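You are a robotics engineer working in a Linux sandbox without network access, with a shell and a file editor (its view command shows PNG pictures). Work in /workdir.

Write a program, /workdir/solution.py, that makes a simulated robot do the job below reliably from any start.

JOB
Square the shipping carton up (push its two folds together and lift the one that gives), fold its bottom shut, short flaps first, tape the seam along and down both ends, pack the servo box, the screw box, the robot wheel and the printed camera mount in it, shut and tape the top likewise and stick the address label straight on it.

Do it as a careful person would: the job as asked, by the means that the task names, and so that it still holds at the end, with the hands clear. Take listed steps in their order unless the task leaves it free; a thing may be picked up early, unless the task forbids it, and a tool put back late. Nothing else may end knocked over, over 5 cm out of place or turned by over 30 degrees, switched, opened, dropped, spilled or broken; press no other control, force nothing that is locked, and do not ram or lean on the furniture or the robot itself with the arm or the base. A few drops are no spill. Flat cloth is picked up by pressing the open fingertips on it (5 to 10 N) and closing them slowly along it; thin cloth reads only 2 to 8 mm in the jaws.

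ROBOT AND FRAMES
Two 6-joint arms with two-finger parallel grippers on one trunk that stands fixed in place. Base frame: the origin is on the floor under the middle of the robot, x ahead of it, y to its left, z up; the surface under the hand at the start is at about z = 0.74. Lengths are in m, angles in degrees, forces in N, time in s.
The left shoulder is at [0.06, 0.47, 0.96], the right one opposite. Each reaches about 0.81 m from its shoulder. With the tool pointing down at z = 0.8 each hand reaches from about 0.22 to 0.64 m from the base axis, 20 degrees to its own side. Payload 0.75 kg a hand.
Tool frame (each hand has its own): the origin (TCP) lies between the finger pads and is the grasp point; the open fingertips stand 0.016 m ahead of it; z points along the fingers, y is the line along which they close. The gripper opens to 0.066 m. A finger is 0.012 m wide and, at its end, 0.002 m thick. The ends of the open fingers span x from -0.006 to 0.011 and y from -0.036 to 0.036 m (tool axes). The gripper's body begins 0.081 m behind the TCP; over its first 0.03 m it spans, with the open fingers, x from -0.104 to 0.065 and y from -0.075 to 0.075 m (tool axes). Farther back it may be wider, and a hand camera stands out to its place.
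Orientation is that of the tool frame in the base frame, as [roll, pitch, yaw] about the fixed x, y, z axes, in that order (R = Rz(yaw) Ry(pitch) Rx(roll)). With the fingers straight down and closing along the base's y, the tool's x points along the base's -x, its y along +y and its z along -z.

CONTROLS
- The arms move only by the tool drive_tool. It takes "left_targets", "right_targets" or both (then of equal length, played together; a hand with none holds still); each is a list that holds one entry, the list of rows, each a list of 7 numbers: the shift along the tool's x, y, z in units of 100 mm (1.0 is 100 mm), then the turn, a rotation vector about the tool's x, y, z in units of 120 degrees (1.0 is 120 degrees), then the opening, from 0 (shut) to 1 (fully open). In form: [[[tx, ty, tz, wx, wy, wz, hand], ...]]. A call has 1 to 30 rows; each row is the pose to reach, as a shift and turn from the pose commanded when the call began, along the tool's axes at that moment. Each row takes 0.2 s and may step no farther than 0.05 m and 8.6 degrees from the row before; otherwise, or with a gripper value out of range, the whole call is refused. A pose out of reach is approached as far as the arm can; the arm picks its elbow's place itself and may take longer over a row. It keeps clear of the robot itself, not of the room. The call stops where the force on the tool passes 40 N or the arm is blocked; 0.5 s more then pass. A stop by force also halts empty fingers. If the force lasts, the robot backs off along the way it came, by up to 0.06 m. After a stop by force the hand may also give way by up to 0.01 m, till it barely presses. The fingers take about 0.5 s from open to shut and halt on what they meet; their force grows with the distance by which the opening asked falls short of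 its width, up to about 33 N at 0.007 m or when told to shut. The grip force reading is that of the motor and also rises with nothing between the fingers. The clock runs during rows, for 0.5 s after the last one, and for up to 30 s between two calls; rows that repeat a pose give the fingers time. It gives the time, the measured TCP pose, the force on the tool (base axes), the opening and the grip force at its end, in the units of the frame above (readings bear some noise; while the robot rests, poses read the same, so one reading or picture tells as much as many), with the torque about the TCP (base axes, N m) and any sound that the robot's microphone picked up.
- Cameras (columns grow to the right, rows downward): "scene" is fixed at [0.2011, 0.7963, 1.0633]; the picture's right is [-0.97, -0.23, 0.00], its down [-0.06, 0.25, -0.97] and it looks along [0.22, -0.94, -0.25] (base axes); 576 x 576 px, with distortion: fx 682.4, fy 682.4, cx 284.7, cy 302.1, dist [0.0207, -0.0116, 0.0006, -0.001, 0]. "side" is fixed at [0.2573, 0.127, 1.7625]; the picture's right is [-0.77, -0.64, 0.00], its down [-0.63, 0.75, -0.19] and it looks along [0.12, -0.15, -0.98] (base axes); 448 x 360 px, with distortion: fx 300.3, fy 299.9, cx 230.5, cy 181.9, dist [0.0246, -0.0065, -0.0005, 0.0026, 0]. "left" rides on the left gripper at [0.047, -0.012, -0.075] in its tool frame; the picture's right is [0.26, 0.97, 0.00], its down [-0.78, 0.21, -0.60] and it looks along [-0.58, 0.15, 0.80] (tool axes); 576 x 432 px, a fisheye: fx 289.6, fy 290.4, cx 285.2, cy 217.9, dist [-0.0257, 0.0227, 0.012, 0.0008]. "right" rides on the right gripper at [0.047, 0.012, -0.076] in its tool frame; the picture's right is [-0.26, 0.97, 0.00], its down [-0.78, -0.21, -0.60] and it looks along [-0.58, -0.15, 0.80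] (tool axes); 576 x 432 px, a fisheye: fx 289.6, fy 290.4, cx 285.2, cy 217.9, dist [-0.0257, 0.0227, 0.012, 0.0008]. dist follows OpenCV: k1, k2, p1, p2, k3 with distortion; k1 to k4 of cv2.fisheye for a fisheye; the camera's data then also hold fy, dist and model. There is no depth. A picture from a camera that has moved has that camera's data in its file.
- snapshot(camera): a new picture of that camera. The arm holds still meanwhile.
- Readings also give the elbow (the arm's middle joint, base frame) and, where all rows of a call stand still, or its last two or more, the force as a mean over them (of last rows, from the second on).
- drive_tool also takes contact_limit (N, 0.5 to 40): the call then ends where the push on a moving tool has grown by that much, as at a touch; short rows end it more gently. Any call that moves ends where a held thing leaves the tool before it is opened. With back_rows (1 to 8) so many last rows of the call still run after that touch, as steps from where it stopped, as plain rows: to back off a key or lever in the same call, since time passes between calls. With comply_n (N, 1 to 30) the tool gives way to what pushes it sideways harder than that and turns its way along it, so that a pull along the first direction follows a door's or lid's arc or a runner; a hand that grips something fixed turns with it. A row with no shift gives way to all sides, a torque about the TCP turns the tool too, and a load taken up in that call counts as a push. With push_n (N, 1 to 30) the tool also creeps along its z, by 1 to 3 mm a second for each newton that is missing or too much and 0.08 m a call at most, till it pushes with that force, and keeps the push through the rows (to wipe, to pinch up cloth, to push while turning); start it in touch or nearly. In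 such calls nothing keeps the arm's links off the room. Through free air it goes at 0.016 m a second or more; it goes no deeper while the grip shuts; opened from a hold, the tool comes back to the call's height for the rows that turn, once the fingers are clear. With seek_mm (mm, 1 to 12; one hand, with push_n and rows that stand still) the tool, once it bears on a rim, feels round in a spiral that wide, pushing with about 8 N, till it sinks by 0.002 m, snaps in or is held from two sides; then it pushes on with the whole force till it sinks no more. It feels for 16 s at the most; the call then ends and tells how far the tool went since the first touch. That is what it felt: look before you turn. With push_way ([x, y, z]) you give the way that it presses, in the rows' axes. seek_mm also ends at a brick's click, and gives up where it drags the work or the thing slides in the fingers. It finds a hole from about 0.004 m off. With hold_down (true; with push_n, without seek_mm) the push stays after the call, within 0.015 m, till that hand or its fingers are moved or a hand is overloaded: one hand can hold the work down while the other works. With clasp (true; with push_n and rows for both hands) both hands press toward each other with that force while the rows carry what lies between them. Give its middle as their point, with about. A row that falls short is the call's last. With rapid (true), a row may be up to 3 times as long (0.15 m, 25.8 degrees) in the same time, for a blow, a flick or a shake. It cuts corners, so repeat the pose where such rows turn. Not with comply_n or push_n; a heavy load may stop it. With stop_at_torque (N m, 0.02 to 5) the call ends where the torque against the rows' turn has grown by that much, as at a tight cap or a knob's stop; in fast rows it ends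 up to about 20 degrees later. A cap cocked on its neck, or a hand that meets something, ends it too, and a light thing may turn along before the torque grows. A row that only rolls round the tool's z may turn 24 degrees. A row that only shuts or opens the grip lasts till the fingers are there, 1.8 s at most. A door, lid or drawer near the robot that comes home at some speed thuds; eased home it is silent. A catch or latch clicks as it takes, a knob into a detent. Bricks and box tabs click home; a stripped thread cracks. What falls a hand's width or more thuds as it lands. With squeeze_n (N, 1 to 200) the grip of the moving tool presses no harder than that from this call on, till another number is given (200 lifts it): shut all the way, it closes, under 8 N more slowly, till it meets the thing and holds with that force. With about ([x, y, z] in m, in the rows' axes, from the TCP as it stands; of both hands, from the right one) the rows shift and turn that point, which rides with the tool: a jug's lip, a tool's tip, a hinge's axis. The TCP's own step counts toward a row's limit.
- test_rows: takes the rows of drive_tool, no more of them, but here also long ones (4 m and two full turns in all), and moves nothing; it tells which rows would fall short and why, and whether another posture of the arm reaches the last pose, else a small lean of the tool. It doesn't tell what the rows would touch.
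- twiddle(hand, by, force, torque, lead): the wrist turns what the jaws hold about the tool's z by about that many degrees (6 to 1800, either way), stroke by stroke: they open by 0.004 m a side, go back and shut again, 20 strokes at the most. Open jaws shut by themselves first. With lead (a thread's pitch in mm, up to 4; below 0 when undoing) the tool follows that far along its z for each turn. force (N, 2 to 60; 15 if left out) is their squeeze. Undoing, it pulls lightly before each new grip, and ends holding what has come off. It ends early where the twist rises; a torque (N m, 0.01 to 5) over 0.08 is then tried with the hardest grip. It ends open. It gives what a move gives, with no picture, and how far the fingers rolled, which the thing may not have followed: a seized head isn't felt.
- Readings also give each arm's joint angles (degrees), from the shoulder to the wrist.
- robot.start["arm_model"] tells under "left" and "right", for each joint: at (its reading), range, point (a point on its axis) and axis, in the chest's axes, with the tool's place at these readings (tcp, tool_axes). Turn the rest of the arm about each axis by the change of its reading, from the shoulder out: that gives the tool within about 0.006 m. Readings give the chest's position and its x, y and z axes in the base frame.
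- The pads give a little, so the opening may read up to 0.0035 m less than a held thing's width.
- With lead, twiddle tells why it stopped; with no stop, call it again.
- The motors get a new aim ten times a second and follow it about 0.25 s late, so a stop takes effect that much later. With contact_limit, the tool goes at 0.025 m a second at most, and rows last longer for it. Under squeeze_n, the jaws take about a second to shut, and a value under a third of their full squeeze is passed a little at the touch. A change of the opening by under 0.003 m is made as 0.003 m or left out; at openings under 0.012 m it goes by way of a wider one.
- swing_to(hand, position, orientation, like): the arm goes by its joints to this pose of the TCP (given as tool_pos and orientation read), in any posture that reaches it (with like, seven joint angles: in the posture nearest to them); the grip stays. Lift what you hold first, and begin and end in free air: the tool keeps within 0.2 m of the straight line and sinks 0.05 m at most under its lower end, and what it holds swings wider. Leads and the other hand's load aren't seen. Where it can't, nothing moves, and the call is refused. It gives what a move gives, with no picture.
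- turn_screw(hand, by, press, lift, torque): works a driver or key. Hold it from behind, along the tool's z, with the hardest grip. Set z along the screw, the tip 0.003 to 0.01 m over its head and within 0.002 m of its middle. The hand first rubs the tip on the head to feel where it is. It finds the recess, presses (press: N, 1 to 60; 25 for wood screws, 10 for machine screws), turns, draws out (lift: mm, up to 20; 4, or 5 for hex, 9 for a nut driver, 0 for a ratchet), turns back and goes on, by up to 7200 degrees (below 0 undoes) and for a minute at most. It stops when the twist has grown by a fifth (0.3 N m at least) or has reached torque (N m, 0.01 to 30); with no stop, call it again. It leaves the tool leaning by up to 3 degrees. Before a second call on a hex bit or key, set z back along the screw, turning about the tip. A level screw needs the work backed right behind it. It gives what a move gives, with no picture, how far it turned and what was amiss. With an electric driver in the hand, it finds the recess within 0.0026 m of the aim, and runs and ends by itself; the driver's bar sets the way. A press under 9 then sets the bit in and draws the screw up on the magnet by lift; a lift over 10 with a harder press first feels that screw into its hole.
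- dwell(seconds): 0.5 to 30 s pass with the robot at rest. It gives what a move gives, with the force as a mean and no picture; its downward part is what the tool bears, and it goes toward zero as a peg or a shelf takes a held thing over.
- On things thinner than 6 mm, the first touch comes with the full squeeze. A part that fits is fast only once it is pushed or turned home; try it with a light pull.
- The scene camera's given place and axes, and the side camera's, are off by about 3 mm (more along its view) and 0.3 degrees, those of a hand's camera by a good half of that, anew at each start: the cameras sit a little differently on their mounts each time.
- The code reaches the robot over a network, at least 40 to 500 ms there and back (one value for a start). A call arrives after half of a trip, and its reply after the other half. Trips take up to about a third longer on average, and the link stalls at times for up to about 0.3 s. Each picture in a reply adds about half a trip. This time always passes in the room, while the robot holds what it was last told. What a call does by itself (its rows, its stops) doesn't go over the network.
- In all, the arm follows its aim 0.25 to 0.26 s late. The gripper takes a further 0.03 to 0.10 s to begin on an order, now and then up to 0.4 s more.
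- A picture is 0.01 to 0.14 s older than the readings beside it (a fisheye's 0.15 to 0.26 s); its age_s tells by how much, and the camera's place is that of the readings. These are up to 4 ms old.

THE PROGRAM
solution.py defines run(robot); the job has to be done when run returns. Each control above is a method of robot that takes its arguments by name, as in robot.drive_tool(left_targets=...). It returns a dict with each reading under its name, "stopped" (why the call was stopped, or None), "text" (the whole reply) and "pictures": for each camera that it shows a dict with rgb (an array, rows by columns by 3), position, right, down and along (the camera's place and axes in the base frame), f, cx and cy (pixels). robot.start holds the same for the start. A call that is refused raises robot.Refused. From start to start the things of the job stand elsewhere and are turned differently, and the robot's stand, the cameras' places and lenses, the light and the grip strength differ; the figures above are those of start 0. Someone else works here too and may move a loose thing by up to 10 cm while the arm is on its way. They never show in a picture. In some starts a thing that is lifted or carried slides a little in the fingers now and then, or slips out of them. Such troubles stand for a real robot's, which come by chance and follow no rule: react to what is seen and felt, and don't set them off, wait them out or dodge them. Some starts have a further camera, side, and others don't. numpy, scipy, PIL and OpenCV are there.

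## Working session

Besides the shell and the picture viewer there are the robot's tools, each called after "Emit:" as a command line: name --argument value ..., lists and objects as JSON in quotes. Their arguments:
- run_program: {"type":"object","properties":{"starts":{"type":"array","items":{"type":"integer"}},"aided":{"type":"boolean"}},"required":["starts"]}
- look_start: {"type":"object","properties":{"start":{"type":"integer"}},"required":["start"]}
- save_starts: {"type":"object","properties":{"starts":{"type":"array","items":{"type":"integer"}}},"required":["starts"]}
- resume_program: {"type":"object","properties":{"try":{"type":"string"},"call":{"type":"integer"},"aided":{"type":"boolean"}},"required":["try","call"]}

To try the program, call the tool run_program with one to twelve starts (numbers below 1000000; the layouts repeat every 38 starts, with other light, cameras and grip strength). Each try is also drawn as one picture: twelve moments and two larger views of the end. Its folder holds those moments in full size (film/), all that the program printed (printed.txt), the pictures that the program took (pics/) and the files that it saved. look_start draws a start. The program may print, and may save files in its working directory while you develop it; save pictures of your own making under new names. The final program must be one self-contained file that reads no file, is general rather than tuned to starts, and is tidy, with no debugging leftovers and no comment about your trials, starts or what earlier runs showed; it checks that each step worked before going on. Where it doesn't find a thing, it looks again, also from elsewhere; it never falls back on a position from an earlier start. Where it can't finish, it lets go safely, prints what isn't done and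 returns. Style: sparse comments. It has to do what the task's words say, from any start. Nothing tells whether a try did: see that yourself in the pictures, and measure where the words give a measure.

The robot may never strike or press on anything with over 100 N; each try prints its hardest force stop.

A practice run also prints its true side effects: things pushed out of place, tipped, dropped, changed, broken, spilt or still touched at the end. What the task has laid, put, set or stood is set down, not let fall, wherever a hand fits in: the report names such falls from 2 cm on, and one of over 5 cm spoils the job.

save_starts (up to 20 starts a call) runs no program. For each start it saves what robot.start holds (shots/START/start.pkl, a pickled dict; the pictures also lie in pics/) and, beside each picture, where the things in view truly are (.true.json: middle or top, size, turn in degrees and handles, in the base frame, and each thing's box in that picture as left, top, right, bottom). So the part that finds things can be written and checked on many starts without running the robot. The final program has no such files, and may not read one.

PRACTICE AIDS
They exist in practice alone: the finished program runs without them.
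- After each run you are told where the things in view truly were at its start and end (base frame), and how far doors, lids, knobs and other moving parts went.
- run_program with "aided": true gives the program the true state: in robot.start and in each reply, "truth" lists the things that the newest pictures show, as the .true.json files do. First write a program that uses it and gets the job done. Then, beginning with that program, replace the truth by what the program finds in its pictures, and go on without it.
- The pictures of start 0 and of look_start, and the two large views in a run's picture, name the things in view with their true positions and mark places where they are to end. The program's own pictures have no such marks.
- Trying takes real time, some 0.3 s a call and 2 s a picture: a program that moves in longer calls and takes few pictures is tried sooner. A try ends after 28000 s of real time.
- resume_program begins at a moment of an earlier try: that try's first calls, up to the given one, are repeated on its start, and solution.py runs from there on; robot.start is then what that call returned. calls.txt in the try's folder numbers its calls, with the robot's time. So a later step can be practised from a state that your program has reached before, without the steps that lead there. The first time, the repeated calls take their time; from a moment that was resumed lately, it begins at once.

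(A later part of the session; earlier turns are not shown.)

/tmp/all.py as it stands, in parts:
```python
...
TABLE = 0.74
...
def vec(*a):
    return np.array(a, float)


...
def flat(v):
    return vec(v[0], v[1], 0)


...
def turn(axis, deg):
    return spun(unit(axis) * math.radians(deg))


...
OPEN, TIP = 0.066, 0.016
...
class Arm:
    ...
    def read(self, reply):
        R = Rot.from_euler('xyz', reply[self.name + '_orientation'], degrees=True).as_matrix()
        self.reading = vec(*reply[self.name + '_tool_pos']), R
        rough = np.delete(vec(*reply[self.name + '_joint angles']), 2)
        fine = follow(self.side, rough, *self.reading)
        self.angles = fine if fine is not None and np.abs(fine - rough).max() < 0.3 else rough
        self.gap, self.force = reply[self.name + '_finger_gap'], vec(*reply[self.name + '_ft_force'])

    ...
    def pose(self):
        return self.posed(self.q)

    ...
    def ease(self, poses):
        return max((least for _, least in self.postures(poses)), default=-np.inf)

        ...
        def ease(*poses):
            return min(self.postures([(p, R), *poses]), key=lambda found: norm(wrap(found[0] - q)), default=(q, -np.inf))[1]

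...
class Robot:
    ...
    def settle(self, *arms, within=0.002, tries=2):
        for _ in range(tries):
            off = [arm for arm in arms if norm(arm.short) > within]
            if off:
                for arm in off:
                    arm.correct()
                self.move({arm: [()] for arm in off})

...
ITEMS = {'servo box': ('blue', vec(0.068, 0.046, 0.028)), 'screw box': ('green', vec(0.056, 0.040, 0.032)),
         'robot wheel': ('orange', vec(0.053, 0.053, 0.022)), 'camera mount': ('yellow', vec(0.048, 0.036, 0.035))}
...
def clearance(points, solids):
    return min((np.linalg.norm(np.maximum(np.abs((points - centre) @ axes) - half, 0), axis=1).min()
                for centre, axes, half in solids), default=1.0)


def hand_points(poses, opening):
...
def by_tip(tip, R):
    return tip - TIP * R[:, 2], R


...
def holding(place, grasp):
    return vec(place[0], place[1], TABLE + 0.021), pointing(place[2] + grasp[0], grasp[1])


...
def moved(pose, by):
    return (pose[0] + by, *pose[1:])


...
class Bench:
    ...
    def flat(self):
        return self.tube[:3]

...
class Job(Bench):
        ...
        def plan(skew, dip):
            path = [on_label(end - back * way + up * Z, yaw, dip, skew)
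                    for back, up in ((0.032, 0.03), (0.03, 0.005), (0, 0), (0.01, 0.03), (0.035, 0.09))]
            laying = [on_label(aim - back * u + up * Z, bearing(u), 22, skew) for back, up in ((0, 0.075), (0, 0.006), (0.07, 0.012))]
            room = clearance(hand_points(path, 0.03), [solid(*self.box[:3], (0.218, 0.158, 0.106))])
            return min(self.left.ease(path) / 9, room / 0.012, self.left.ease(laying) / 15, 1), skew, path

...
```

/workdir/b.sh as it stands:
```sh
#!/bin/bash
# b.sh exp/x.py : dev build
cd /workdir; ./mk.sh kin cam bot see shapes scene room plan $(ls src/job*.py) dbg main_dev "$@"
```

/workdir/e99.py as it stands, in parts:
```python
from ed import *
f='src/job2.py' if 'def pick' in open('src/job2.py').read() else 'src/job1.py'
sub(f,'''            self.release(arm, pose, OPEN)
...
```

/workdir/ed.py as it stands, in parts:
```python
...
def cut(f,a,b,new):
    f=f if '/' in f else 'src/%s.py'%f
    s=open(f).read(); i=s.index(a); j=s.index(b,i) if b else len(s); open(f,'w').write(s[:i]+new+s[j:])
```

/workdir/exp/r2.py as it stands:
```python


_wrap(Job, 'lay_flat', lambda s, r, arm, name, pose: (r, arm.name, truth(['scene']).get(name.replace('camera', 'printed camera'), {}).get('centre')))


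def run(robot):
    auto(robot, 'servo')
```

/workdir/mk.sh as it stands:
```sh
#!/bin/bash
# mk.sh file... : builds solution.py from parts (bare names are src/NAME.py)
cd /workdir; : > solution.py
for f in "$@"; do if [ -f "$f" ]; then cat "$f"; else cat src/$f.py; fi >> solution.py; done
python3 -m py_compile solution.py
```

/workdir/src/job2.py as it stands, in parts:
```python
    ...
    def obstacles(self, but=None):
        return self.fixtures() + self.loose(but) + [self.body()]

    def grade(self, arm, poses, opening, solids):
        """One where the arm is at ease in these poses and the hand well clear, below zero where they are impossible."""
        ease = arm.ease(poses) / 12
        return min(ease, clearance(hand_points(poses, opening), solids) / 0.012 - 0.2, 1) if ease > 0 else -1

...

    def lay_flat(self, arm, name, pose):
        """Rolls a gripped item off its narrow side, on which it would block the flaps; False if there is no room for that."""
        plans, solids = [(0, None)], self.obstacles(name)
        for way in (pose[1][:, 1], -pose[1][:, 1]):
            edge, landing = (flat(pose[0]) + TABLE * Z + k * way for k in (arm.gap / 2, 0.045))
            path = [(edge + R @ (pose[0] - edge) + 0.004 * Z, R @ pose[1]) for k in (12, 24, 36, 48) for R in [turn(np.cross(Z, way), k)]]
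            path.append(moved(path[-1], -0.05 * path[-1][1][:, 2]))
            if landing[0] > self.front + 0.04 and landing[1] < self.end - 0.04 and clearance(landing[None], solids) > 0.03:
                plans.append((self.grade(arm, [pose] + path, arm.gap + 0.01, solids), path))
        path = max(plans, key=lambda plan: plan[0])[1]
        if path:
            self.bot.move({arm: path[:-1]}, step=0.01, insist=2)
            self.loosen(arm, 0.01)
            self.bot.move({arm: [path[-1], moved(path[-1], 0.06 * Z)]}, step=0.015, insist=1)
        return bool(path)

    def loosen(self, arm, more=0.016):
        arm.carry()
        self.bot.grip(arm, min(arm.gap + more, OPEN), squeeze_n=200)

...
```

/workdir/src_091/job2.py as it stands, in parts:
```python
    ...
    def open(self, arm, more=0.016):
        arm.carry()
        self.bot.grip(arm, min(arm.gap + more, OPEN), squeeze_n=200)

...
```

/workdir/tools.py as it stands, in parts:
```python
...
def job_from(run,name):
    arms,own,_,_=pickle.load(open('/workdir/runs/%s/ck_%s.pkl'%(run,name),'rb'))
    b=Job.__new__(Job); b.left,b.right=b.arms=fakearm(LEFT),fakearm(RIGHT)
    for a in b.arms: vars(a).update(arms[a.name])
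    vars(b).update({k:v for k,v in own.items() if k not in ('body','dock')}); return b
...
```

```bash
cd /workdir; grep -n "def job_from" -A22 tools.py; cat > t52.py <<'E'
from tools import *
b = job_from('099_start192', 'servo')
print(b.items, b.box, b.front, b.end)
name='servo box'
for arm, place in ((b.left, vec(0.328,0.076,131)), (b.right, vec(0.337,-0.011,272))):
    b.items[name]=place; solids=b.obstacles(name); pose=holding(place,(180,90,0.046)); gap=0.027
    for way in (pose[1][:, 1], -pose[1][:, 1]):
        edge, landing = (flat(pose[0]) + TABLE * Z + k * way for k in (gap / 2, 0.045))
        path = [(edge + R @ (pose[0] - edge) + 0.004 * Z, R @ pose[1]) for k in (12, 24, 36, 48) for R in [turn(np.cross(Z, way), k)]]
        path.append(moved(path[-1], -0.05 * path[-1][1][:, 2]))
        print(arm.name, way.round(2), 'landing', landing.round(3), clearance(landing[None], solids), 'ease', [round(arm.ease([pose]+path[:k]),1) for k in range(6)], 'clear', [round(clearance(hand_points([p],gap+0.01), solids),3) for p in path], 'lowest', hand_points(path, gap+0.01)[:,2].min()-TABLE)
E
python3 t52.py
```

```text
56:def job_from(run,name):
57-    arms,own,_,_=pickle.load(open('/workdir/runs/%s/ck_%s.pkl'%(run,name),'rb'))
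58-    b=Job.__new__(Job); b.left,b.right=b.arms=fakearm(LEFT),fakearm(RIGHT)
59-    for a in b.arms: vars(a).update(arms[a.name])
60-    vars(b).update({k:v for k,v in own.items() if k not in ('body','dock')}); return b
61-def iv(v): return ','.join('%d'%round(x) for x in v)
62-def trace(d,lo,hi,side='right'):
63-    for j in log(d):
64-        if lo<=j['n']<=hi and not j['pic']:
65-            a=fakearm(LEFT if side=='left' else RIGHT,j[side]['angles'],j[side]['faults']); p,R=a.pose
66-            print(j['n'],iv(p*1000),'q',iv(a.angles),'aim',iv(j[side]['aim']),'sh',iv(np.array(j[side]['short'])*1000),'F',iv(j[side]['force']),'g%.0f'%(j[side]['gap']*1000),j['heard'][7:],j['stopped'] and 'STOP' or '')
67-def guntrace(d,lo,hi):
68-    from scipy.optimize import least_squares
69-    for j in log(d):
70-        T=things([j]); g=T.get('red tape gun'); c0=T.get('shipping carton')
71-        if not(lo<=j['n']<=hi) or j['pic'] or not g or not c0: continue
72-        a=fakearm(RIGHT,j['right']['angles'],j['right']['faults']); p,R=a.pose
73-        c,h,H=np.array(g['centre']),np.array(g['handles'][0]),np.column_stack([Z,Y,-X])
74-        def held(x):
75-            G=R@turn(Y,x[2])@turn(X,x[3])@H
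76-            return p-G@(GUN_GRIP+vec(x[0],0,x[1]))+R[:,1]*x[4],G
77-        def res(x):
78-            o,G=held(x); return np.r_[(o-c)/0.001,(o+G@vec(-0.094,-0.018,0)-h)/0.001,x/vec(0.02,0.02,20,20,0.003)]
{'screw box': array([  0.3294,   0.2213, 130.5458]), 'robot wheel': array([ 0.324,  0.14 , 45.   ]), 'camera mount': array([  0.4184,   0.1271, 141.4143])} [  0.3624  -0.2008 -92.2213  92.4435 -30.4875  -0.1271 -32.2938   2.8719] 0.275 0.28500000000000003
left [ 0.75  0.66 -0.  ] landing [0.362 0.106 0.74 ] 0.02472230243917126 ease [np.float64(28.8), np.float64(28.8), np.float64(27.9), np.float64(24.6), np.float64(19.7), np.float64(19.7)] clear [np.float64(0.015), np.float64(0.015), np.float64(0.015), np.float64(0.0), np.float64(0.014)] lowest 0.0021436392534525117
left [-0.75 -0.66  0.  ] landing [0.294 0.046 0.74 ] 0.06355211313989277 ease [np.float64(28.8), np.float64(27.9), np.float64(24.7), np.float64(10.2), np.float64(-6.2), np.float64(-6.2)] clear [np.float64(0.015), np.float64(0.015), np.float64(0.012), np.float64(0.0), np.float64(0.0)] lowest 0.0021436392534525117
right [-1.   -0.03  0.  ] landing [ 0.292 -0.013  0.74 ] 0.07432948913270467 ease [np.float64(19.2), np.float64(19.2), np.float64(19.2), np.float64(10.6), np.float64(-6.7), np.float64(-6.7)] clear [np.float64(0.009), np.float64(0.007), np.float64(0.007), np.float64(0.006), np.float64(0.0)] lowest 0.0021436392534525117
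right [ 1.    0.03 -0.  ] landing [ 0.382 -0.009  0.74 ] 0.08095434557730737 ease [np.float64(19.2), np.float64(13.4), np.float64(3.4), -inf, -inf, -inf] clear [np.float64(0.013), np.float64(0.014), np.float64(0.0), np.float64(0.003), np.float64(0.0)] lowest 0.0021436392534525117
```

```bash
cd /workdir; cat ed.py | head -30; cat > e100.py <<'E'
from ed import *
import re
s = open('src/job2.py').read()
a = s.index("        plans, solids = [(0, None)], self.obstacles(name)\n        for way in (pose[1]")
b = s.index("        path = max(plans, key=lambda plan: plan[0])[1]\n        if path:")
s = s[:a] + '''        plans, solids = [(0, None)], self.obstacles(name)
        for way, roll in itertools.product((pose[1][:, 1], -pose[1][:, 1]), (44, 38)):
            edge, landing = (flat(pose[0]) + TABLE * Z + k * way for k in (arm.gap / 2, 0.04))
            turns = [turn(np.cross(Z, way), roll * k / 3) for k in (1, 2, 3)]
            path = [(edge + R @ (pose[0] - edge) + 0.004 * Z, R @ pose[1]) for R in turns]
            path.append(moved(path[-1], -0.04 * path[-1][1][:, 2]))
            if landing[0] > self.front + 0.015 and landing[1] < self.end - 0.015 and clearance(landing[None], solids) > 0.025:
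                plans.append((min(self.grade(arm, [pose] + path, arm.gap + 0.01, solids), 0.3), path))
''' + s[b:]
open('src/job2.py', 'w').write(s)
E
python3 e100.py; ./b.sh exp/stand_in.py exp/r2.py; cat > t52.py <<'E'
from tools import *
b = job_from('099_start192', 'servo')
class B:
    def move(s, ways, **k): print('  move', [ (p[0].round(3), p[1][:,2].round(2)) for w in ways.values() for p in w][-1])
    def grip(s,*a,**k): pass
b.bot=B()
name='servo box'
for arm, place in ((b.left, vec(0.328,0.076,131)), (b.right, vec(0.337,-0.011,272)), (b.right, vec(0.337,-0.011,92))):
    b.items[name]=place; arm.gap=0.027
    print(arm.name, b.lay_flat(arm, name, holding(place,(180,90,0.046))))
E
python3 t52.py
```

```text
def sub(f,a,b):
    f=f if '/' in f else 'src/%s.py'%f
    s=open(f).read(); assert s.count(a)==1,(f,a,s.count(a)); open(f,'w').write(s.replace(a,b))
def cut(f,a,b,new):
    f=f if '/' in f else 'src/%s.py'%f
    s=open(f).read(); i=s.index(a); j=s.index(b,i) if b else len(s); open(f,'w').write(s[:i]+new+s[j:])
left False
right False
right False
```

```bash
cd /workdir; cat > t53.py <<'E'
from tools import *
b = job_from('099_start192', 'servo')
name='servo box'
for arm, place in ((b.left, vec(0.328,0.076,131)), (b.right, vec(0.337,-0.011,272)), (b.left, vec(0.337,-0.011,272))):
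    b.items[name]=place; solids=b.obstacles(name); pose=holding(place,(180,90,0.046)); gap=0.027
    for way, roll in itertools.product((pose[1][:, 1], -pose[1][:, 1]), (44,38)):
        edge, landing = (flat(pose[0]) + TABLE * Z + k * way for k in (gap / 2, 0.04))
        turns = [turn(np.cross(Z, way), roll * k / 3) for k in (1, 2, 3)]
        path = [(edge + R @ (pose[0] - edge) + 0.004 * Z, R @ pose[1]) for R in turns]
        path.append(moved(path[-1], -0.04 * path[-1][1][:, 2]))
        print(arm.name, way.round(2), roll, 'landing %.3f' % clearance(landing[None], solids), 'ease', [int(max(arm.ease([pose]+path[:k]),-99)) for k in range(5)], 'clear', [[int(1000*clearance(hand_points([p],gap+0.01), [s])) for s in solids if clearance(hand_points([p],gap+0.01), [s])<0.012] for p in path], [[k for k,s in enumerate(solids) if clearance(hand_points([p],gap+0.01), [s])<0.012] for p in path])
E
python3 t53.py; grep -n "Job.lay_flat\|class Job" solution.py; head -12 tools.py
```

```text
left [ 0.75  0.66 -0.  ] 44 landing 0.024 ease [28, 28, 26, 21, 21] clear [[], [], [6, 5], []] [[], [], [2, 9], []]
left [ 0.75  0.66 -0.  ] 38 landing 0.024 ease [28, 28, 27, 23, 23] clear [[], [], [11], []] [[], [], [9], []]
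left [-0.75 -0.66  0.  ] 44 landing 0.059 ease [28, 27, 20, -1, -1] clear [[], [], [1], [2, 0]] [[], [], [10], [0, 10]]
left [-0.75 -0.66  0.  ] 38 landing 0.059 ease [28, 27, 24, 7, 7] clear [[], [], [9], [9, 0]] [[], [], [10], [0, 10]]
right [-1.   -0.03  0.  ] 44 landing 0.075 ease [19, 19, 18, 0, 0] clear [[8], [6], [10, 6], [0, 6]] [[10], [10], [0, 10], [0, 10]]
right [-1.   -0.03  0.  ] 38 landing 0.075 ease [19, 19, 19, 8, 8] clear [[8], [6], [6], [0, 6]] [[10], [10], [10], [0, 10]]
right [ 1.    0.03 -0.  ] 44 landing 0.081 ease [19, 11, -4, -99, -99] clear [[], [5], [5, 0], [0, 0]] [[], [2], [1, 2], [1, 2]]
right [ 1.    0.03 -0.  ] 38 landing 0.081 ease [19, 12, 1, -99, -99] clear [[], [], [11, 0], [1, 0]] [[], [], [1, 2], [1, 2]]
left [-1.   -0.03  0.  ] 44 landing 0.075 ease [14, 8, -10, -29, -29] clear [[8], [6], [10, 6], [0, 6]] [[10], [10], [0, 10], [0, 10]]
left [-1.   -0.03  0.  ] 38 landing 0.075 ease [14, 11, -4, -21, -21] clear [[8], [6], [6], [0, 6]] [[10], [10], [10], [0, 10]]
left [ 1.    0.03 -0.  ] 44 landing 0.081 ease [14, 6, -99, -99, -99] clear [[], [5], [5, 0], [0, 0]] [[], [2], [1, 2], [1, 2]]
left [ 1.    0.03 -0.  ] 38 landing 0.081 ease [14, 8, -6, -99, -99] clear [[], [], [11, 0], [1, 0]] [[], [], [1, 2], [1, 2]]
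1524:class Job(Bench):
import cv2, numpy as np, json, pickle, glob, os, sys
open('/tmp/all.py','w').write(''.join(open(_f).read() for _f in ['/workdir/src/%s.py'%n for n in 'kin cam bot see shapes scene room plan'.split()]+sorted(glob.glob('/workdir/src/job*.py'))))
exec(compile(open('/tmp/all.py').read(),'/tmp/all.py','exec'))
np.set_printoptions(precision=4, suppress=True, linewidth=200)
def mm(v): return (np.asarray(v)*1000).round().astype(int)
def mont(files, out='v/a.png', cols=3, scale=1.0, labels=None):
    ims=[cv2.imread(f) if isinstance(f,str) else f for f in files]
    ims=[cv2.resize(i,None,fx=scale,fy=scale,interpolation=cv2.INTER_CUBIC if scale>1 else cv2.INTER_AREA) if scale!=1 else i.copy() for i in ims]
    h=max(i.shape[0] for i in ims); w=max(i.shape[1] for i in ims)
    rows=(len(ims)+cols-1)//cols
    M=np.zeros((rows*h,cols*w,3),np.uint8)
    for k,i in enumerate(ims):
```

```bash
cd /workdir; cat > e101.py <<'E'
from ed import *
cut('job2', "    def lay_flat(", "    def loosen(", '''    def lay_flat(self, arm, name, pose):
        """Tips a gripped item off its narrow side, on which it would block the flaps; False if there is no room for that."""
        plans, solids, (p, R) = [(0, None)], self.obstacles(name), pose
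        for way in (R[:, 1], -R[:, 1]):
            edge, touch = flat(p) + TABLE * Z + arm.gap / 2 * way, (ITEMS[name][1][1] - 0.01) * Z - arm.gap * way
            path = [by_tip(edge + turn(np.cross(Z, way), k) @ touch + OPEN / 2 * way + k / 15000 * Z, R) for k in range(0, 57, 14)]
            path = [moved(path[0], -0.012 * way), *path, moved(path[-1], 0.05 * Z)]
            landing = edge + 0.023 * way
            if landing[0] > self.front + 0.025 and landing[1] < self.end - 0.025:
                plans.append((min(self.grade(arm, path, OPEN, solids), clearance(landing[None], solids) / 0.03 - 0.8), path))
        path = max(plans, key=lambda plan: plan[0])[1]
        if path:
            self.loosen(arm, OPEN)
            self.bot.move({arm: path[:1]}, step=0.015)
            self.bot.settle(arm)
            self.bot.move({arm: path[1:]}, step=0.006, insist=1)
        return bool(path)

''')
E
python3 e101.py; python3 - <<'E'
s=open('/workdir/t52.py').read().replace("    def grip(", "    def settle(s,*a,**k): pass\n    def grip(")
open('/workdir/t52.py','w').write(s)
E
python3 t52.py; ./b.sh exp/stand_in.py exp/r2.py; grep -n "def flat" -A3 src/*.py; sed -n 690,702p runs/099_start192/calls.txt | cut -c1-120; head -3 runs/099_start192/calls.txt | cut -c1-200
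```

```text
  move (array([0.322, 0.071, 0.792]), array([ 0., -0., -1.]))
  move (array([0.282, 0.036, 0.852]), array([ 0., -0., -1.]))
left True
  move (array([ 0.344, -0.011,  0.792]), array([-0.,  0., -1.]))
  move (array([ 0.398, -0.009,  0.852]), array([-0.,  0., -1.]))
right True
right False
src/job1.py:29:    def flat(self):
src/job1.py-30-        return self.tube[:3]
src/job1.py-31-
src/job1.py-32-    @property
--
src/kin.py:34:def flat(v):
src/kin.py-35-    return vec(v[0], v[1], 0)
src/kin.py-36-
src/kin.py-37-
--
src/room.py:31:def flat_print(place):
src/room.py-32-    return footprint(*place, 0.366, 0.252, WIDE / 2)
src/room.py-33-
src/room.py-34-
690 1097.8 s snapshot
691 1099.1 s drive_tool
692 1099.3 s snapshot
693 1100.6 s drive_tool
694 1101.7 s drive_tool
695 1102.7 s drive_tool
696 1103.6 s drive_tool
697 1104.5 s drive_tool
698 1108.4 s drive_tool
699 1108.6 s snapshot
700 1109.9 s drive_tool
701 1113.8 s drive_tool
702 1117.6 s drive_tool
1 0.8 s drive_tool
2 1.8 s swing_to
3 2.7 s drive_tool
```

Emit:
resume_program --try "098_start192" --call 629 --aided true

```text
start 192: the program ran to its end; ended at 1273 s after 154 calls; force stops 0; side effects: none; picture: runs/100_start192/film.png
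truly, at the start (base frame, m): shipping carton middle [0.465, -0.222, 0.742], turned -112.0 degrees; servo box middle [0.324, 0.038, 0.754], turned -155.0 degrees; shipping carton inside top [0.424, -0.205, 0.818], turned -112.0 degrees; screw box middle [0.334, 0.222, 0.756], turned 131.0 degrees; robot wheel middle [0.425, 0.042, 0.751], turned 156.0 degrees; printed camera mount middle [0.423, 0.128, 0.757], turned 142.0 degrees; address label middle [0.527, 0.044, 0.815], turned -96.0 degrees; shipping carton back wall middle [0.409, -0.361, 0.751], turned to 178.0 degrees (shut 90.0, open 0.0); shipping carton back top flap middle [0.491, -0.394, 0.751], turned to 0.0 degrees (shut 90.0, open 0.0); shipping carton back bottom flap middle [0.327, -0.327, 0.751], turned to 0.0 degrees (shut 90.0, open 0.0); shipping carton front top flap middle [0.548, -0.255, 0.742], turned to 0.0 degrees (shut 90.0, open 0.0); shipping carton right bottom flap middle [0.319, -0.357, 0.744], turned to -0.0 degrees (shut 90.0, open 0.0); shipping carton left wall middle [0.476, -0.194, 0.748], turned to 2.0 degrees (shut 90.0, open 0.0); shipping carton left top flap middle [0.555, -0.225, 0.748], turned to 0.0 degrees (shut 90.0, open 0.0); shipping carton front bottom flap middle [0.383, -0.188, 0.742], turned to 0.0 degrees (shut 90.0, open 0.0); red tape gun middle [0.507, -0.539, 0.769], turned 19.0 degrees
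truly, at the end (base frame, m): shipping carton middle [0.291, -0.202, 0.792], turned 88.0 degrees; servo box middle [0.402, -0.176, 0.761], turned 88.0 degrees; shipping carton inside top [0.367, -0.205, 0.748], turned 88.0 degrees; screw box middle [0.334, 0.222, 0.756], turned 131.0 degrees; robot wheel middle [0.327, 0.14, 0.751], turned 151.0 degrees; printed camera mount middle [0.423, 0.128, 0.757], turned 142.0 degrees; address label middle [0.527, 0.044, 0.815], turned -96.0 degrees; shipping carton left top flap middle [0.364, -0.309, 0.877], turned to -0.0 degrees (shut 90.0, open 0.0); shipping carton front top flap middle [0.271, -0.201, 0.876], turned to -30.8 degrees (shut 90.0, open 0.0); shipping carton left wall middle [0.364, -0.309, 0.792], turned to 87.6 degrees (shut 90.0, open 0.0); shipping carton back top flap middle [0.466, -0.202, 0.874], turned to -34.8 degrees (shut 90.0, open 0.0); shipping carton left bottom flap middle [0.363, -0.27, 0.748], turned to 94.1 degrees (shut 90.0, open 0.0); shipping carton right top flap middle [0.371, -0.095, 0.877], turned to 0.0 degrees (shut 90.0, open 0.0); shipping carton back wall middle [0.444, -0.201, 0.792], turned to 92.4 degrees (shut 90.0, open 0.0); shipping carton front bottom flap middle [0.329, -0.203, 0.742], turned to 90.3 degrees (shut 90.0, open 0.0); shipping carton back bottom flap middle [0.406, -0.2, 0.742], turned to 90.2 degrees (shut 90.0, open 0.0)
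truly, parts that move: shipping carton back wall turns from 90 (shut) to 0 (open) degrees: 178 at the start, 92.4 to 178 on the way, 92.4 at the end; shipping carton back top flap turns from 90 (shut) to 0 (open) degrees: 0 at the start, -61.9 to 0 on the way, -34.8 at the end; shipping carton back bottom flap turns from 90 (shut) to 0 (open) degrees: 0 at the start, 0 to 90.2 on the way, 90.2 at the end; shipping carton front top flap turns from 90 (shut) to 0 (open) degrees: 0 at the start, -30.8 to 0 on the way, -30.8 at the end; shipping carton right bottom flap turns from 90 (shut) to 0 (open) degrees: -0 at the start, -0 to 90.4 on the way, 90 at the end; shipping carton left wall turns from 90 (shut) to 0 (open) degrees: 2 at the start, 2 to 87.6 on the way, 87.6 at the end; shipping carton left top flap turns from 90 (shut) to 0 (open) degrees: 0 at the start, 0 to 0 on the way, -0 at the end; shipping carton front bottom flap turns from 90 (shut) to 0 (open) degrees: 0 at the start, 0 to 90.3 on the way, 90.3 at the end
```

```bash
cd /workdir; d=$(ls -d runs/1*_start192 | tail -1); echo $d; cut -c1-170 $d/say.txt; cat $d/printed.txt
```

```text
runs/100_start192
986 #0 RESUME 098_start192 failed_servo 0.0029
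1033 #660 fit 374,-199,-90,92,-29,-2,-21,2 share 0.82 (300,-202,792 90) btf=-27 fbf=90 ftf=-28 lw=88 rbf=90
1056 #673 bend_long (291,-202,792 88) bbf=90 btf=-35 fbf=90 ftf=-31 lw=88
1060 #676 fit 365,-202,-92,92,-33,-3,-26,2 share 0.74 (291,-202,792 88) btf=-35 ftf=-31 lbf=94 lw=88 rbf=90
1060 #676 spread (291,-202,792 88) btf=-35 ftf=-31 lbf=94 lw=88 rbf=90
1091 #686 search
1091 #686 pick r servo False (180, 90) 328,79,130 325,74,763
1091 #686 spread (291,-202,792 88) bbf=90 btf=-35 fbf=90 ftf=-31 lbf=94 lw=88
1114 #695 search
1114 #695 pick l servo False (180, 90) 328,78,128 325,74,763
1114 #695 shift l servo False (180, 90) 328,78,128 325,74,763
1117 #698 fit 365,-202,-92,91,-33,-2,-25,3 share 0.77 (291,-202,792 88) btf=-35 ftf=-31 lbf=94 lw=88 rbf=90
1117 #698 spread (291,-202,792 88) btf=-35 ftf=-31 lbf=94 lw=88 rbf=90
1147 #714 lay_flat False left [0.328, 0.076, 0.763]
1149 #715 pick l servo True (180, 90) 327,77,130 328,76,804
1162 #722 shift l servo True (180, 90) 325,-7,270 329,-3,763
1168 #725 fit 365,-201,-92,92,-33,-1,-25,3 share 0.76 (291,-202,792 88) btf=-35 ftf=-31 lbf=94 lw=88 rbf=90
1195 #740 lay_flat True right [0.367, -0.003, 0.754]
1202 #744 search
1202 #744 pick r servo False (180, 90) 364,-5,91 367,-3,754
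1202 #744 spread (291,-202,792 88) bbf=90 btf=-35 fbf=90 ftf=-31 lbf=94 lw=88
1227 #759 pick r servo True (0, 90) 364,-3,91 366,0,798
1241 #767 lower servo box True 1,1,1 365,-201,-92,92,-33,-1,-25,3 (291,-202,792 88) bbf=90 btf=-35 fbf=90 lbf=94 lw=88 rbf=90
1249 #772 fit 365,-201,-92,93,-33,-1,-25,3 share 0.75 (291,-202,792 88) btf=-35 ftf=-31 lbf=94 lw=88 rbf=90
1249 #772 spread (291,-202,792 88) btf=-35 ftf=-31 lbf=94 lw=88 rbf=90
1259 #775 MARK servo
```

```bash
cd /workdir; ./mk.sh kin cam bot see shapes scene room plan src/job*.py main && cp solution.py sol_101.py && rm -rf src_101 && cp -r src src_101; wc solution.py; grep -nE "open\(|truth|say\(|pickle|imwrite|/workdir" solution.py; python3 -m pyflakes solution.py 2>&1 | head; cat src/main.py
```

```text
  2314  15378 119018 solution.py
python3.13: No module named pyflakes


def run(robot):
    job = Job(robot)
    steps = [('finding the things', job.survey), ('squaring the carton up', job.square_up),
             ('standing it bottom up', lambda: job.stand(ON_FLAPS)), ('folding the bottom', job.fold), ('taping the bottom', job.seal),
             ('laying it over', job.tip_over), ('standing it upright', lambda: job.stand(ON_BOTTOM)),
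             *[('packing the ' + name, functools.partial(job.pack, name)) for name in ITEMS],
             ('folding the top', job.fold), ('taping the top', job.seal), ('sticking the label on', job.stick_label),
             ('putting the label feeder back', job.return_feeder)]
    troubles = []
    while steps and len(troubles) < 6:
        try:
            if troubles:
                job.let_go()
                job.review()
            steps[0][1]()
            steps, troubles = steps[1:], []
        except Exception as trouble:
            troubles.append(trouble)
    try:
        job.let_go()
    except Exception as trouble:
        print('The hands may not be clear:', trouble)
    if steps:
        print('Not done: %s (%s)' % (', '.join(name for name, _ in steps), troubles[0]))
```

Emit:
run_program --starts '[238,239,240,241,242,243,244,245,246,247,248,249]'

```text
start 238: the program ran to its end; ended at 1735 s after 1206 calls; force stops 0; side effects: none; picture: runs/101_start238/film.png
truly, at the start (base frame, m): shipping carton middle [0.415, -0.225, 0.742], turned -90.0 degrees; servo box middle [0.32, 0.165, 0.754], turned 62.0 degrees; shipping carton inside top [0.37, -0.225, 0.818], turned -90.0 degrees; screw box middle [0.422, 0.062, 0.756], turned -65.0 degrees; robot wheel middle [0.295, 0.071, 0.751], turned -43.0 degrees; printed camera mount middle [0.495, 0.114, 0.757], turned -165.0 degrees; address label middle [0.54, 0.0, 0.815], turned -90.0 degrees; shipping carton left wall middle [0.415, -0.195, 0.748], turned to 2.0 degrees (shut 90.0, open 0.0); shipping carton back wall middle [0.415, -0.375, 0.751], turned to 178.0 degrees (shut 90.0, open 0.0); shipping carton left bottom flap middle [0.33, -0.195, 0.748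], turned to 0.0 degrees (shut 90.0, open 0.0); shipping carton left top flap middle [0.5, -0.195, 0.748], turned to 0.0 degrees (shut 90.0, open 0.0); shipping carton front bottom flap middle [0.326, -0.225, 0.742], turned to 0.0 degrees (shut 90.0, open 0.0); shipping carton front top flap middle [0.504, -0.225, 0.742], turned to 0.0 degrees (shut 90.0, open 0.0); shipping carton back bottom flap middle [0.326, -0.375, 0.751], turned to 0.0 degrees (shut 90.0, open 0.0); shipping carton back top flap middle [0.504, -0.375, 0.751], turned to 0.0 degrees (shut 90.0, open 0.0); shipping carton right wall middle [0.415, -0.405, 0.744], turned to 2.0 degrees (shut 90.0, open 0.0)
truly, at the end (base frame, m): shipping carton middle [0.426, -0.13, 0.792], turned -80.0 degrees; servo box middle [0.321, -0.187, 0.761], turned 97.0 degrees; shipping carton inside top [0.35, -0.142, 0.748], turned -80.0 degrees; screw box middle [0.389, -0.157, 0.762], turned -83.0 degrees; robot wheel middle [0.378, -0.095, 0.758], turned 115.0 degrees; printed camera mount middle [0.31, -0.132, 0.761], turned 7.0 degrees; address label middle [0.323, -0.143, 0.845], turned -171.0 degrees; shipping carton right top flap middle [0.363, -0.207, 0.839], turned to 89.9 degrees (shut 90.0, open 0.0); shipping carton right wall middle [0.368, -0.245, 0.792], turned to 92.2 degrees (shut 90.0, open 0.0); shipping carton back top flap middle [0.311, -0.143, 0.843], turned to 90.2 degrees (shut 90.0, open 0.0); shipping carton front top flap middle [0.388, -0.136, 0.843], turned to 90.2 degrees (shut 90.0, open 0.0); shipping carton back wall middle [0.274, -0.149, 0.792], turned to 87.8 degrees (shut 90.0, open 0.0); shipping carton left top flap middle [0.337, -0.072, 0.839], turned to 90.9 degrees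 (shut 90.0, open 0.0); shipping carton back bottom flap middle [0.311, -0.143, 0.742], turned to 90.0 degrees (shut 90.0, open 0.0); shipping carton front bottom flap middle [0.388, -0.136, 0.742], turned to 90.0 degrees (shut 90.0, open 0.0); red tape gun middle [0.457, -0.606, 0.769], turned 11.0 degrees
truly, parts that move: shipping carton left wall turns from 90 (shut) to 0 (open) degrees: 2 at the start, 2 to 135 on the way, 92.2 at the end; shipping carton back wall turns from 90 (shut) to 0 (open) degrees: 178 at the start, 45 to 178 on the way, 87.8 at the end; shipping carton left bottom flap turns from 90 (shut) to 0 (open) degrees: 0 at the start, 0 to 156.5 on the way, 89.7 at the end; shipping carton left top flap turns from 90 (shut) to 0 (open) degrees: 0 at the start, -0.2 to 153.8 on the way, 90.9 at the end; shipping carton front bottom flap turns from 90 (shut) to 0 (open) degrees: 0 at the start, 0 to 90.4 on the way, 90 at the end; shipping carton front top flap turns from 90 (shut) to 0 (open) degrees: 0 at the start, -71.3 to 90.3 on the way, 90.2 at the end; shipping carton back bottom flap turns from 90 (shut) to 0 (open) degrees: 0 at the start, -8.6 to 90.4 on the way, 90 at the end; shipping carton back top flap turns from 90 (shut) to 0 (open) degrees: 0 at the start, -54.7 to 90.3 on the way, 90.2 at the end

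start 239: the program ran to its end; ended at 2106 s after 1323 calls; force stops 2, the hardest at 42 N; side effects: none; picture: runs/101_start239/film.png
truly, at the start (base frame, m): shipping carton middle [0.403, -0.086, 0.742], turned -68.0 degrees; servo box middle [0.33, 0.103, 0.754], turned -75.0 degrees; shipping carton inside top [0.361, -0.102, 0.818], turned -68.0 degrees; screw box middle [0.505, 0.148, 0.756], turned 91.0 degrees; robot wheel middle [0.503, 0.279, 0.751], turned -98.0 degrees; printed camera mount middle [0.432, 0.201, 0.757], turned -119.0 degrees; address label middle [0.585, 0.095, 0.815], turned -98.0 degrees; shipping carton left bottom flap middle [0.313, -0.089, 0.748], turned to 0.0 degrees (shut 90.0, open 0.0); shipping carton front bottom flap middle [0.32, -0.118, 0.742], turned to 0.0 degrees (shut 90.0, open 0.0); shipping carton left wall middle [0.392, -0.058, 0.748], turned to 2.0 degrees (shut 90.0, open 0.0); shipping carton back bottom flap middle [0.376, -0.258, 0.751], turned to 0.0 degrees (shut 90.0, open 0.0); shipping carton left top flap middle [0.471, -0.026, 0.748], turned to 0.0 degrees (shut 90.0, open 0.0); shipping carton front top flap middle [0.485, -0.053, 0.742], turned to 0.0 degrees (shut 90.0, open 0.0); shipping carton back wall middle [0.458, -0.225, 0.751], turned to 178.0 degrees (shut 90.0, open 0.0); shipping carton right bottom flap middle [0.39, -0.284, 0.744], turned to -0.0 degrees (shut 90.0, open 0.0); shipping carton right wall middle [0.469, -0.253, 0.744], turned to 2.0 degrees (shut 90.0, open 0.0)
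truly, at the end (base frame, m): shipping carton middle [0.452, -0.145, 0.792], turned -98.0 degrees; servo box middle [0.34, -0.15, 0.76], turned -97.0 degrees; shipping carton inside top [0.376, -0.134, 0.748], turned -98.0 degrees; screw box middle [0.407, -0.159, 0.762], turned -97.0 degrees; robot wheel middle [0.414, -0.094, 0.758], turned -13.0 degrees; printed camera mount middle [0.346, -0.096, 0.765], turned 176.0 degrees; address label middle [0.342, -0.13, 0.845], turned 172.0 degrees; shipping carton right top flap middle [0.366, -0.203, 0.839], turned to 89.9 degrees (shut 90.0, open 0.0); shipping carton right wall middle [0.361, -0.241, 0.792], turned to 89.3 degrees (shut 90.0, open 0.0); shipping carton back top flap middle [0.338, -0.13, 0.843], turned to 90.2 degrees (shut 90.0, open 0.0); shipping carton front top flap middle [0.414, -0.139, 0.843], turned to 90.2 degrees (shut 90.0, open 0.0); shipping carton back wall middle [0.3, -0.125, 0.792], turned to 90.7 degrees (shut 90.0, open 0.0); shipping carton left top flap middle [0.386, -0.067, 0.839], turned to 90.6 degrees (shut 90.0, open 0.0); shipping carton back bottom flap middle [0.338, -0.13, 0.742], turned to 90.0 degrees (shut 90.0, open 0.0); shipping carton front bottom flap middle [0.414, -0.139, 0.742], turned to 90.0 degrees (shut 90.0, open 0.0); shipping carton left wall middle [0.391, -0.029, 0.792], turned to 89.3 degrees (shut 90.0, open 0.0)
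truly, parts that move: shipping carton left bottom flap turns from 90 (shut) to 0 (open) degrees: 0 at the start, 0 to 155.8 on the way, 89.7 at the end; shipping carton front bottom flap turns from 90 (shut) to 0 (open) degrees: 0 at the start, 0 to 90.3 on the way, 90 at the end; shipping carton left wall turns from 90 (shut) to 0 (open) degrees: 2 at the start, 2 to 135 on the way, 89.3 at the end; shipping carton back bottom flap turns from 90 (shut) to 0 (open) degrees: 0 at the start, -8.4 to 90.4 on the way, 90 at the end; shipping carton left top flap turns from 90 (shut) to 0 (open) degrees: 0 at the start, 0 to 156.7 on the way, 90.6 at the end; shipping carton front top flap turns from 90 (shut) to 0 (open) degrees: 0 at the start, -70.2 to 90.3 on the way, 90.2 at the end; shipping carton back wall turns from 90 (shut) to 0 (open) degrees: 178 at the start, 45 to 178 on the way, 90.7 at the end; shipping carton right bottom flap turns from 90 (shut) to 0 (open) degrees: -0 at the start, -1.2 to 159.8 on the way, 89.7 at the end

start 240: the program ran to its end; ended at 1593 s after 1088 calls; force stops 0; side effects: none; picture: runs/101_start240/film.png
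truly, at the start (base frame, m): shipping carton middle [0.42, -0.156, 0.742], turned -90.0 degrees; servo box middle [0.352, 0.071, 0.754], turned 173.0 degrees; shipping carton inside top [0.375, -0.156, 0.818], turned -90.0 degrees; screw box middle [0.35, -0.006, 0.756], turned -94.0 degrees; robot wheel middle [0.465, 0.078, 0.751], turned -90.0 degrees; printed camera mount middle [0.556, 0.154, 0.757], turned 26.0 degrees; address label middle [0.566, 0.05, 0.815], turned -91.0 degrees; shipping carton left bottom flap middle [0.335, -0.126, 0.748], turned to 0.0 degrees (shut 90.0, open 0.0); shipping carton front bottom flap middle [0.331, -0.156, 0.742], turned to 0.0 degrees (shut 90.0, open 0.0); shipping carton left wall middle [0.42, -0.126, 0.748], turned to 2.0 degrees (shut 90.0, open 0.0); shipping carton back bottom flap middle [0.331, -0.306, 0.751], turned to 0.0 degrees (shut 90.0, open 0.0); shipping carton back wall middle [0.42, -0.306, 0.751], turned to 178.0 degrees (shut 90.0, open 0.0); shipping carton right bottom flap middle [0.335, -0.336, 0.744], turned to -0.0 degrees (shut 90.0, open 0.0); shipping carton left top flap middle [0.505, -0.126, 0.748], turned to 0.0 degrees (shut 90.0, open 0.0); shipping carton front top flap middle [0.509, -0.156, 0.742], turned to 0.0 degrees (shut 90.0, open 0.0); label feeder middle [0.592, 0.049, 0.777], turned -91.0 degrees
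truly, at the end (base frame, m): shipping carton middle [0.453, -0.137, 0.792], turned -99.0 degrees; servo box middle [0.339, -0.14, 0.76], turned -98.0 degrees; shipping carton inside top [0.377, -0.126, 0.748], turned -99.0 degrees; screw box middle [0.411, -0.149, 0.762], turned -97.0 degrees; printed camera mount middle [0.346, -0.089, 0.765], turned 173.0 degrees; address label middle [0.347, -0.124, 0.846], turned 171.0 degrees; shipping carton right top flap middle [0.366, -0.195, 0.839], turned to 90.0 degrees (shut 90.0, open 0.0); shipping carton right wall middle [0.361, -0.233, 0.792], turned to 89.0 degrees (shut 90.0, open 0.0); shipping carton back top flap middle [0.338, -0.122, 0.843], turned to 90.3 degrees (shut 90.0, open 0.0); shipping carton front top flap middle [0.415, -0.132, 0.843], turned to 90.3 degrees (shut 90.0, open 0.0); shipping carton back wall middle [0.301, -0.117, 0.792], turned to 91.0 degrees (shut 90.0, open 0.0); shipping carton left top flap middle [0.388, -0.059, 0.839], turned to 90.0 degrees (shut 90.0, open 0.0); shipping carton back bottom flap middle [0.338, -0.122, 0.742], turned to 90.0 degrees (shut 90.0, open 0.0); shipping carton front bottom flap middle [0.415, -0.132, 0.742], turned to 90.0 degrees (shut 90.0, open 0.0); red tape gun middle [0.484, -0.597, 0.769], turned 3.0 degrees; shipping carton left wall middle [0.393, -0.021, 0.792], turned to 89.0 degrees (shut 90.0, open 0.0)
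truly, parts that move: shipping carton left bottom flap turns from 90 (shut) to 0 (open) degrees: 0 at the start, 0 to 154.8 on the way, 89.7 at the end; shipping carton front bottom flap turns from 90 (shut) to 0 (open) degrees: 0 at the start, 0 to 90.3 on the way, 90 at the end; shipping carton left wall turns from 90 (shut) to 0 (open) degrees: 2 at the start, 2 to 135 on the way, 89 at the end; shipping carton back bottom flap turns from 90 (shut) to 0 (open) degrees: 0 at the start, -8.7 to 90.3 on the way, 90 at the end; shipping carton back wall turns from 90 (shut) to 0 (open) degrees: 178 at the start, 45 to 178 on the way, 91 at the end; shipping carton right bottom flap turns from 90 (shut) to 0 (open) degrees: -0 at the start, -0.4 to 154.2 on the way, 89.7 at the end; shipping carton left top flap turns from 90 (shut) to 0 (open) degrees: 0 at the start, 0 to 151.2 on the way, 90 at the end; shipping carton front top flap turns from 90 (shut) to 0 (open) degrees: 0 at the start, -67.7 to 90.3 on the way, 90.3 at the end

start 241: the program ran to its end; ended at 1667 s after 1199 calls; force stops 0; side effects: none; picture: runs/101_start241/film.png
truly, at the start (base frame, m): servo box middle [0.344, 0.164, 0.754], turned 112.0 degrees; shipping carton inside top [0.504, -0.169, 0.818], turned -101.0 degrees; screw box middle [0.359, -0.121, 0.756], turned -132.0 degrees; robot wheel middle [0.486, 0.039, 0.751], turned 176.0 degrees; printed camera mount middle [0.486, 0.199, 0.757], turned 42.0 degrees; address label middle [0.59, 0.05, 0.815], turned -90.0 degrees; shipping carton left bottom flap middle [0.47, -0.132, 0.748], turned to 0.0 degrees (shut 90.0, open 0.0); shipping carton front bottom flap middle [0.46, -0.16, 0.742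], turned to 0.0 degrees (shut 90.0, open 0.0); shipping carton back bottom flap middle [0.431, -0.307, 0.751], turned to 0.0 degrees (shut 90.0, open 0.0); shipping carton right bottom flap middle [0.429, -0.338, 0.744], turned to -0.0 degrees (shut 90.0, open 0.0); shipping carton left wall middle [0.553, -0.148, 0.748], turned to 2.0 degrees (shut 90.0, open 0.0); shipping carton back wall middle [0.518, -0.325, 0.751], turned to 178.0 degrees (shut 90.0, open 0.0); shipping carton right wall middle [0.512, -0.355, 0.744], turned to 2.0 degrees (shut 90.0, open 0.0); shipping carton left top flap middle [0.637, -0.165, 0.748], turned to 0.0 degrees (shut 90.0, open 0.0); shipping carton front top flap middle [0.635, -0.195, 0.742], turned to 0.0 degrees (shut 90.0, open 0.0); label feeder middle [0.616, 0.05, 0.777], turned -90.0 degrees
truly, at the end (base frame, m): shipping carton middle [0.453, -0.137, 0.792], turned -96.0 degrees; servo box middle [0.34, -0.146, 0.76], turned 83.0 degrees; shipping carton inside top [0.377, -0.129, 0.748], turned -96.0 degrees; screw box middle [0.412, -0.148, 0.762], turned -94.0 degrees; robot wheel middle [0.416, -0.085, 0.758], turned -177.0 degrees; printed camera mount middle [0.343, -0.097, 0.764], turned -7.0 degrees; address label middle [0.347, -0.125, 0.845], turned 174.0 degrees; shipping carton right top flap middle [0.371, -0.195, 0.839], turned to 90.0 degrees (shut 90.0, open 0.0); shipping carton right wall middle [0.366, -0.233, 0.792], turned to 91.3 degrees (shut 90.0, open 0.0); shipping carton back top flap middle [0.339, -0.121, 0.843], turned to 90.3 degrees (shut 90.0, open 0.0); shipping carton front top flap middle [0.415, -0.133, 0.843], turned to 90.3 degrees (shut 90.0, open 0.0); shipping carton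 back wall middle [0.301, -0.117, 0.792], turned to 88.7 degrees (shut 90.0, open 0.0); shipping carton left top flap middle [0.383, -0.058, 0.837], turned to 92.5 degrees (shut 90.0, open 0.0); shipping carton back bottom flap middle [0.339, -0.121, 0.742], turned to 90.0 degrees (shut 90.0, open 0.0); shipping carton front bottom flap middle [0.415, -0.133, 0.742], turned to 90.0 degrees (shut 90.0, open 0.0); red tape gun middle [0.504, -0.558, 0.769], turned 10.0 degrees
truly, parts that move: shipping carton left bottom flap turns from 90 (shut) to 0 (open) degrees: 0 at the start, 0 to 159.4 on the way, 89.7 at the end; shipping carton front bottom flap turns from 90 (shut) to 0 (open) degrees: 0 at the start, 0 to 90.4 on the way, 90 at the end; shipping carton back bottom flap turns from 90 (shut) to 0 (open) degrees: 0 at the start, -7.4 to 90.5 on the way, 90 at the end; shipping carton right bottom flap turns from 90 (shut) to 0 (open) degrees: -0 at the start, -0.3 to 155.8 on the way, 89.7 at the end; shipping carton left wall turns from 90 (shut) to 0 (open) degrees: 2 at the start, 2 to 135 on the way, 91.3 at the end; shipping carton back wall turns from 90 (shut) to 0 (open) degrees: 178 at the start, 45 to 178 on the way, 88.7 at the end; shipping carton right wall turns from 90 (shut) to 0 (open) degrees: 2 at the start, 2 to 135 on the way, 91.3 at the end; shipping carton left top flap turns from 90 (shut) to 0 (open) degrees: 0 at the start, 0 to 157.1 on the way, 92.5 at the end

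start 242: the program ran to its end; ended at 1579 s after 1106 calls; force stops 0; side effects: none; picture: runs/101_start242/film.png
truly, at the start (base frame, m): shipping carton middle [0.38, -0.055, 0.742], turned -115.0 degrees; servo box middle [0.303, 0.132, 0.754], turned -3.0 degrees; shipping carton inside top [0.34, -0.036, 0.818], turned -115.0 degrees; screw box middle [0.38, 0.188, 0.756], turned 91.0 degrees; robot wheel middle [0.335, 0.305, 0.751], turned 148.0 degrees; printed camera mount middle [0.423, 0.353, 0.757], turned 35.0 degrees; address label middle [0.504, 0.213, 0.815], turned -90.0 degrees; label feeder middle [0.53, 0.213, 0.777], turned -90.0 degrees; shipping carton left wall middle [0.393, -0.028, 0.748], turned to 2.0 degrees (shut 90.0, open 0.0); shipping carton left bottom flap middle [0.316, 0.008, 0.748], turned to 0.0 degrees (shut 90.0, open 0.0); shipping carton front bottom flap middle [0.3, -0.018, 0.742], turned to 0.0 degrees (shut 90.0, open 0.0); shipping carton left top flap middle [0.47, -0.064, 0.748], turned to 0.0 degrees (shut 90.0, open 0.0); shipping carton front top flap middle [0.461, -0.093, 0.742], turned to 0.0 degrees (shut 90.0, open 0.0); shipping carton back wall middle [0.317, -0.191, 0.751], turned to 178.0 degrees (shut 90.0, open 0.0); shipping carton back bottom flap middle [0.236, -0.153, 0.751], turned to 0.0 degrees (shut 90.0, open 0.0); shipping carton back top flap middle [0.397, -0.229, 0.751], turned to 0.0 degrees (shut 90.0, open 0.0)
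truly, at the end (base frame, m): shipping carton middle [0.429, -0.14, 0.792], turned -93.0 degrees; servo box middle [0.314, -0.153, 0.76], turned 87.0 degrees; shipping carton inside top [0.352, -0.135, 0.748], turned -93.0 degrees; screw box middle [0.385, -0.151, 0.762], turned 86.0 degrees; robot wheel middle [0.387, -0.092, 0.758], turned -79.0 degrees; printed camera mount middle [0.318, -0.104, 0.764], turned 177.0 degrees; address label middle [0.32, -0.132, 0.845], turned 177.0 degrees; shipping carton right top flap middle [0.349, -0.202, 0.839], turned to 89.7 degrees (shut 90.0, open 0.0); shipping carton right wall middle [0.346, -0.241, 0.792], turned to 90.8 degrees (shut 90.0, open 0.0); shipping carton back top flap middle [0.314, -0.13, 0.843], turned to 89.9 degrees (shut 90.0, open 0.0); shipping carton front top flap middle [0.391, -0.137, 0.843], turned to 89.9 degrees (shut 90.0, open 0.0); red tape gun middle [0.435, -0.36, 0.769], turned 12.0 degrees; shipping carton back wall middle [0.276, -0.128, 0.792], turned to 89.2 degrees (shut 90.0, open 0.0); shipping carton left top flap middle [0.356, -0.065, 0.839], turned to 89.7 degrees (shut 90.0, open 0.0); label feeder middle [0.53, 0.213, 0.777], turned -90.0 degrees; shipping carton back bottom flap middle [0.314, -0.13, 0.742], turned to 90.0 degrees (shut 90.0, open 0.0)
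truly, parts that move: shipping carton left wall turns from 90 (shut) to 0 (open) degrees: 2 at the start, 2 to 135 on the way, 90.8 at the end; shipping carton left bottom flap turns from 90 (shut) to 0 (open) degrees: 0 at the start, 0 to 157.3 on the way, 89.7 at the end; shipping carton front bottom flap turns from 90 (shut) to 0 (open) degrees: 0 at the start, -0.4 to 90.4 on the way, 90 at the end; shipping carton left top flap turns from 90 (shut) to 0 (open) degrees: 0 at the start, 0 to 151.4 on the way, 89.7 at the end; shipping carton front top flap turns from 90 (shut) to 0 (open) degrees: 0 at the start, -72.7 to 90.3 on the way, 89.9 at the end; shipping carton back wall turns from 90 (shut) to 0 (open) degrees: 178 at the start, 45 to 178 on the way, 89.2 at the end; shipping carton back bottom flap turns from 90 (shut) to 0 (open) degrees: 0 at the start, -10.4 to 90.5 on the way, 90 at the end; shipping carton back top flap turns from 90 (shut) to 0 (open) degrees: 0 at the start, -48.8 to 90.3 on the way, 89.9 at the end

start 243: the program ran to its end; ended at 2141 s after 1196 calls; force stops 0; side effects: none; picture: runs/101_start243/film.png
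truly, at the start (base frame, m): shipping carton middle [0.412, -0.117, 0.742], turned -66.0 degrees; servo box middle [0.337, 0.088, 0.754], turned -45.0 degrees; shipping carton inside top [0.371, -0.135, 0.818], turned -66.0 degrees; screw box middle [0.43, 0.182, 0.756], turned -2.0 degrees; robot wheel middle [0.459, 0.084, 0.751], turned -142.0 degrees; printed camera mount middle [0.545, 0.285, 0.757], turned 28.0 degrees; address label middle [0.578, 0.15, 0.815], turned -109.0 degrees; shipping carton left bottom flap middle [0.322, -0.124, 0.748], turned to 0.0 degrees (shut 90.0, open 0.0); shipping carton left wall middle [0.4, -0.09, 0.748], turned to 2.0 degrees (shut 90.0, open 0.0); shipping carton front bottom flap middle [0.331, -0.153, 0.742], turned to 0.0 degrees (shut 90.0, open 0.0); shipping carton left top flap middle [0.478, -0.056, 0.748], turned to 0.0 degrees (shut 90.0, open 0.0); label feeder middle [0.602, 0.142, 0.777], turned -109.0 degrees; shipping carton front top flap middle [0.493, -0.082, 0.742], turned to 0.0 degrees (shut 90.0, open 0.0); shipping carton back bottom flap middle [0.391, -0.29, 0.751], turned to 0.0 degrees (shut 90.0, open 0.0); shipping carton back wall middle [0.473, -0.255, 0.751], turned to 178.0 degrees (shut 90.0, open 0.0); shipping carton right bottom flap middle [0.407, -0.316, 0.744], turned to -0.0 degrees (shut 90.0, open 0.0)
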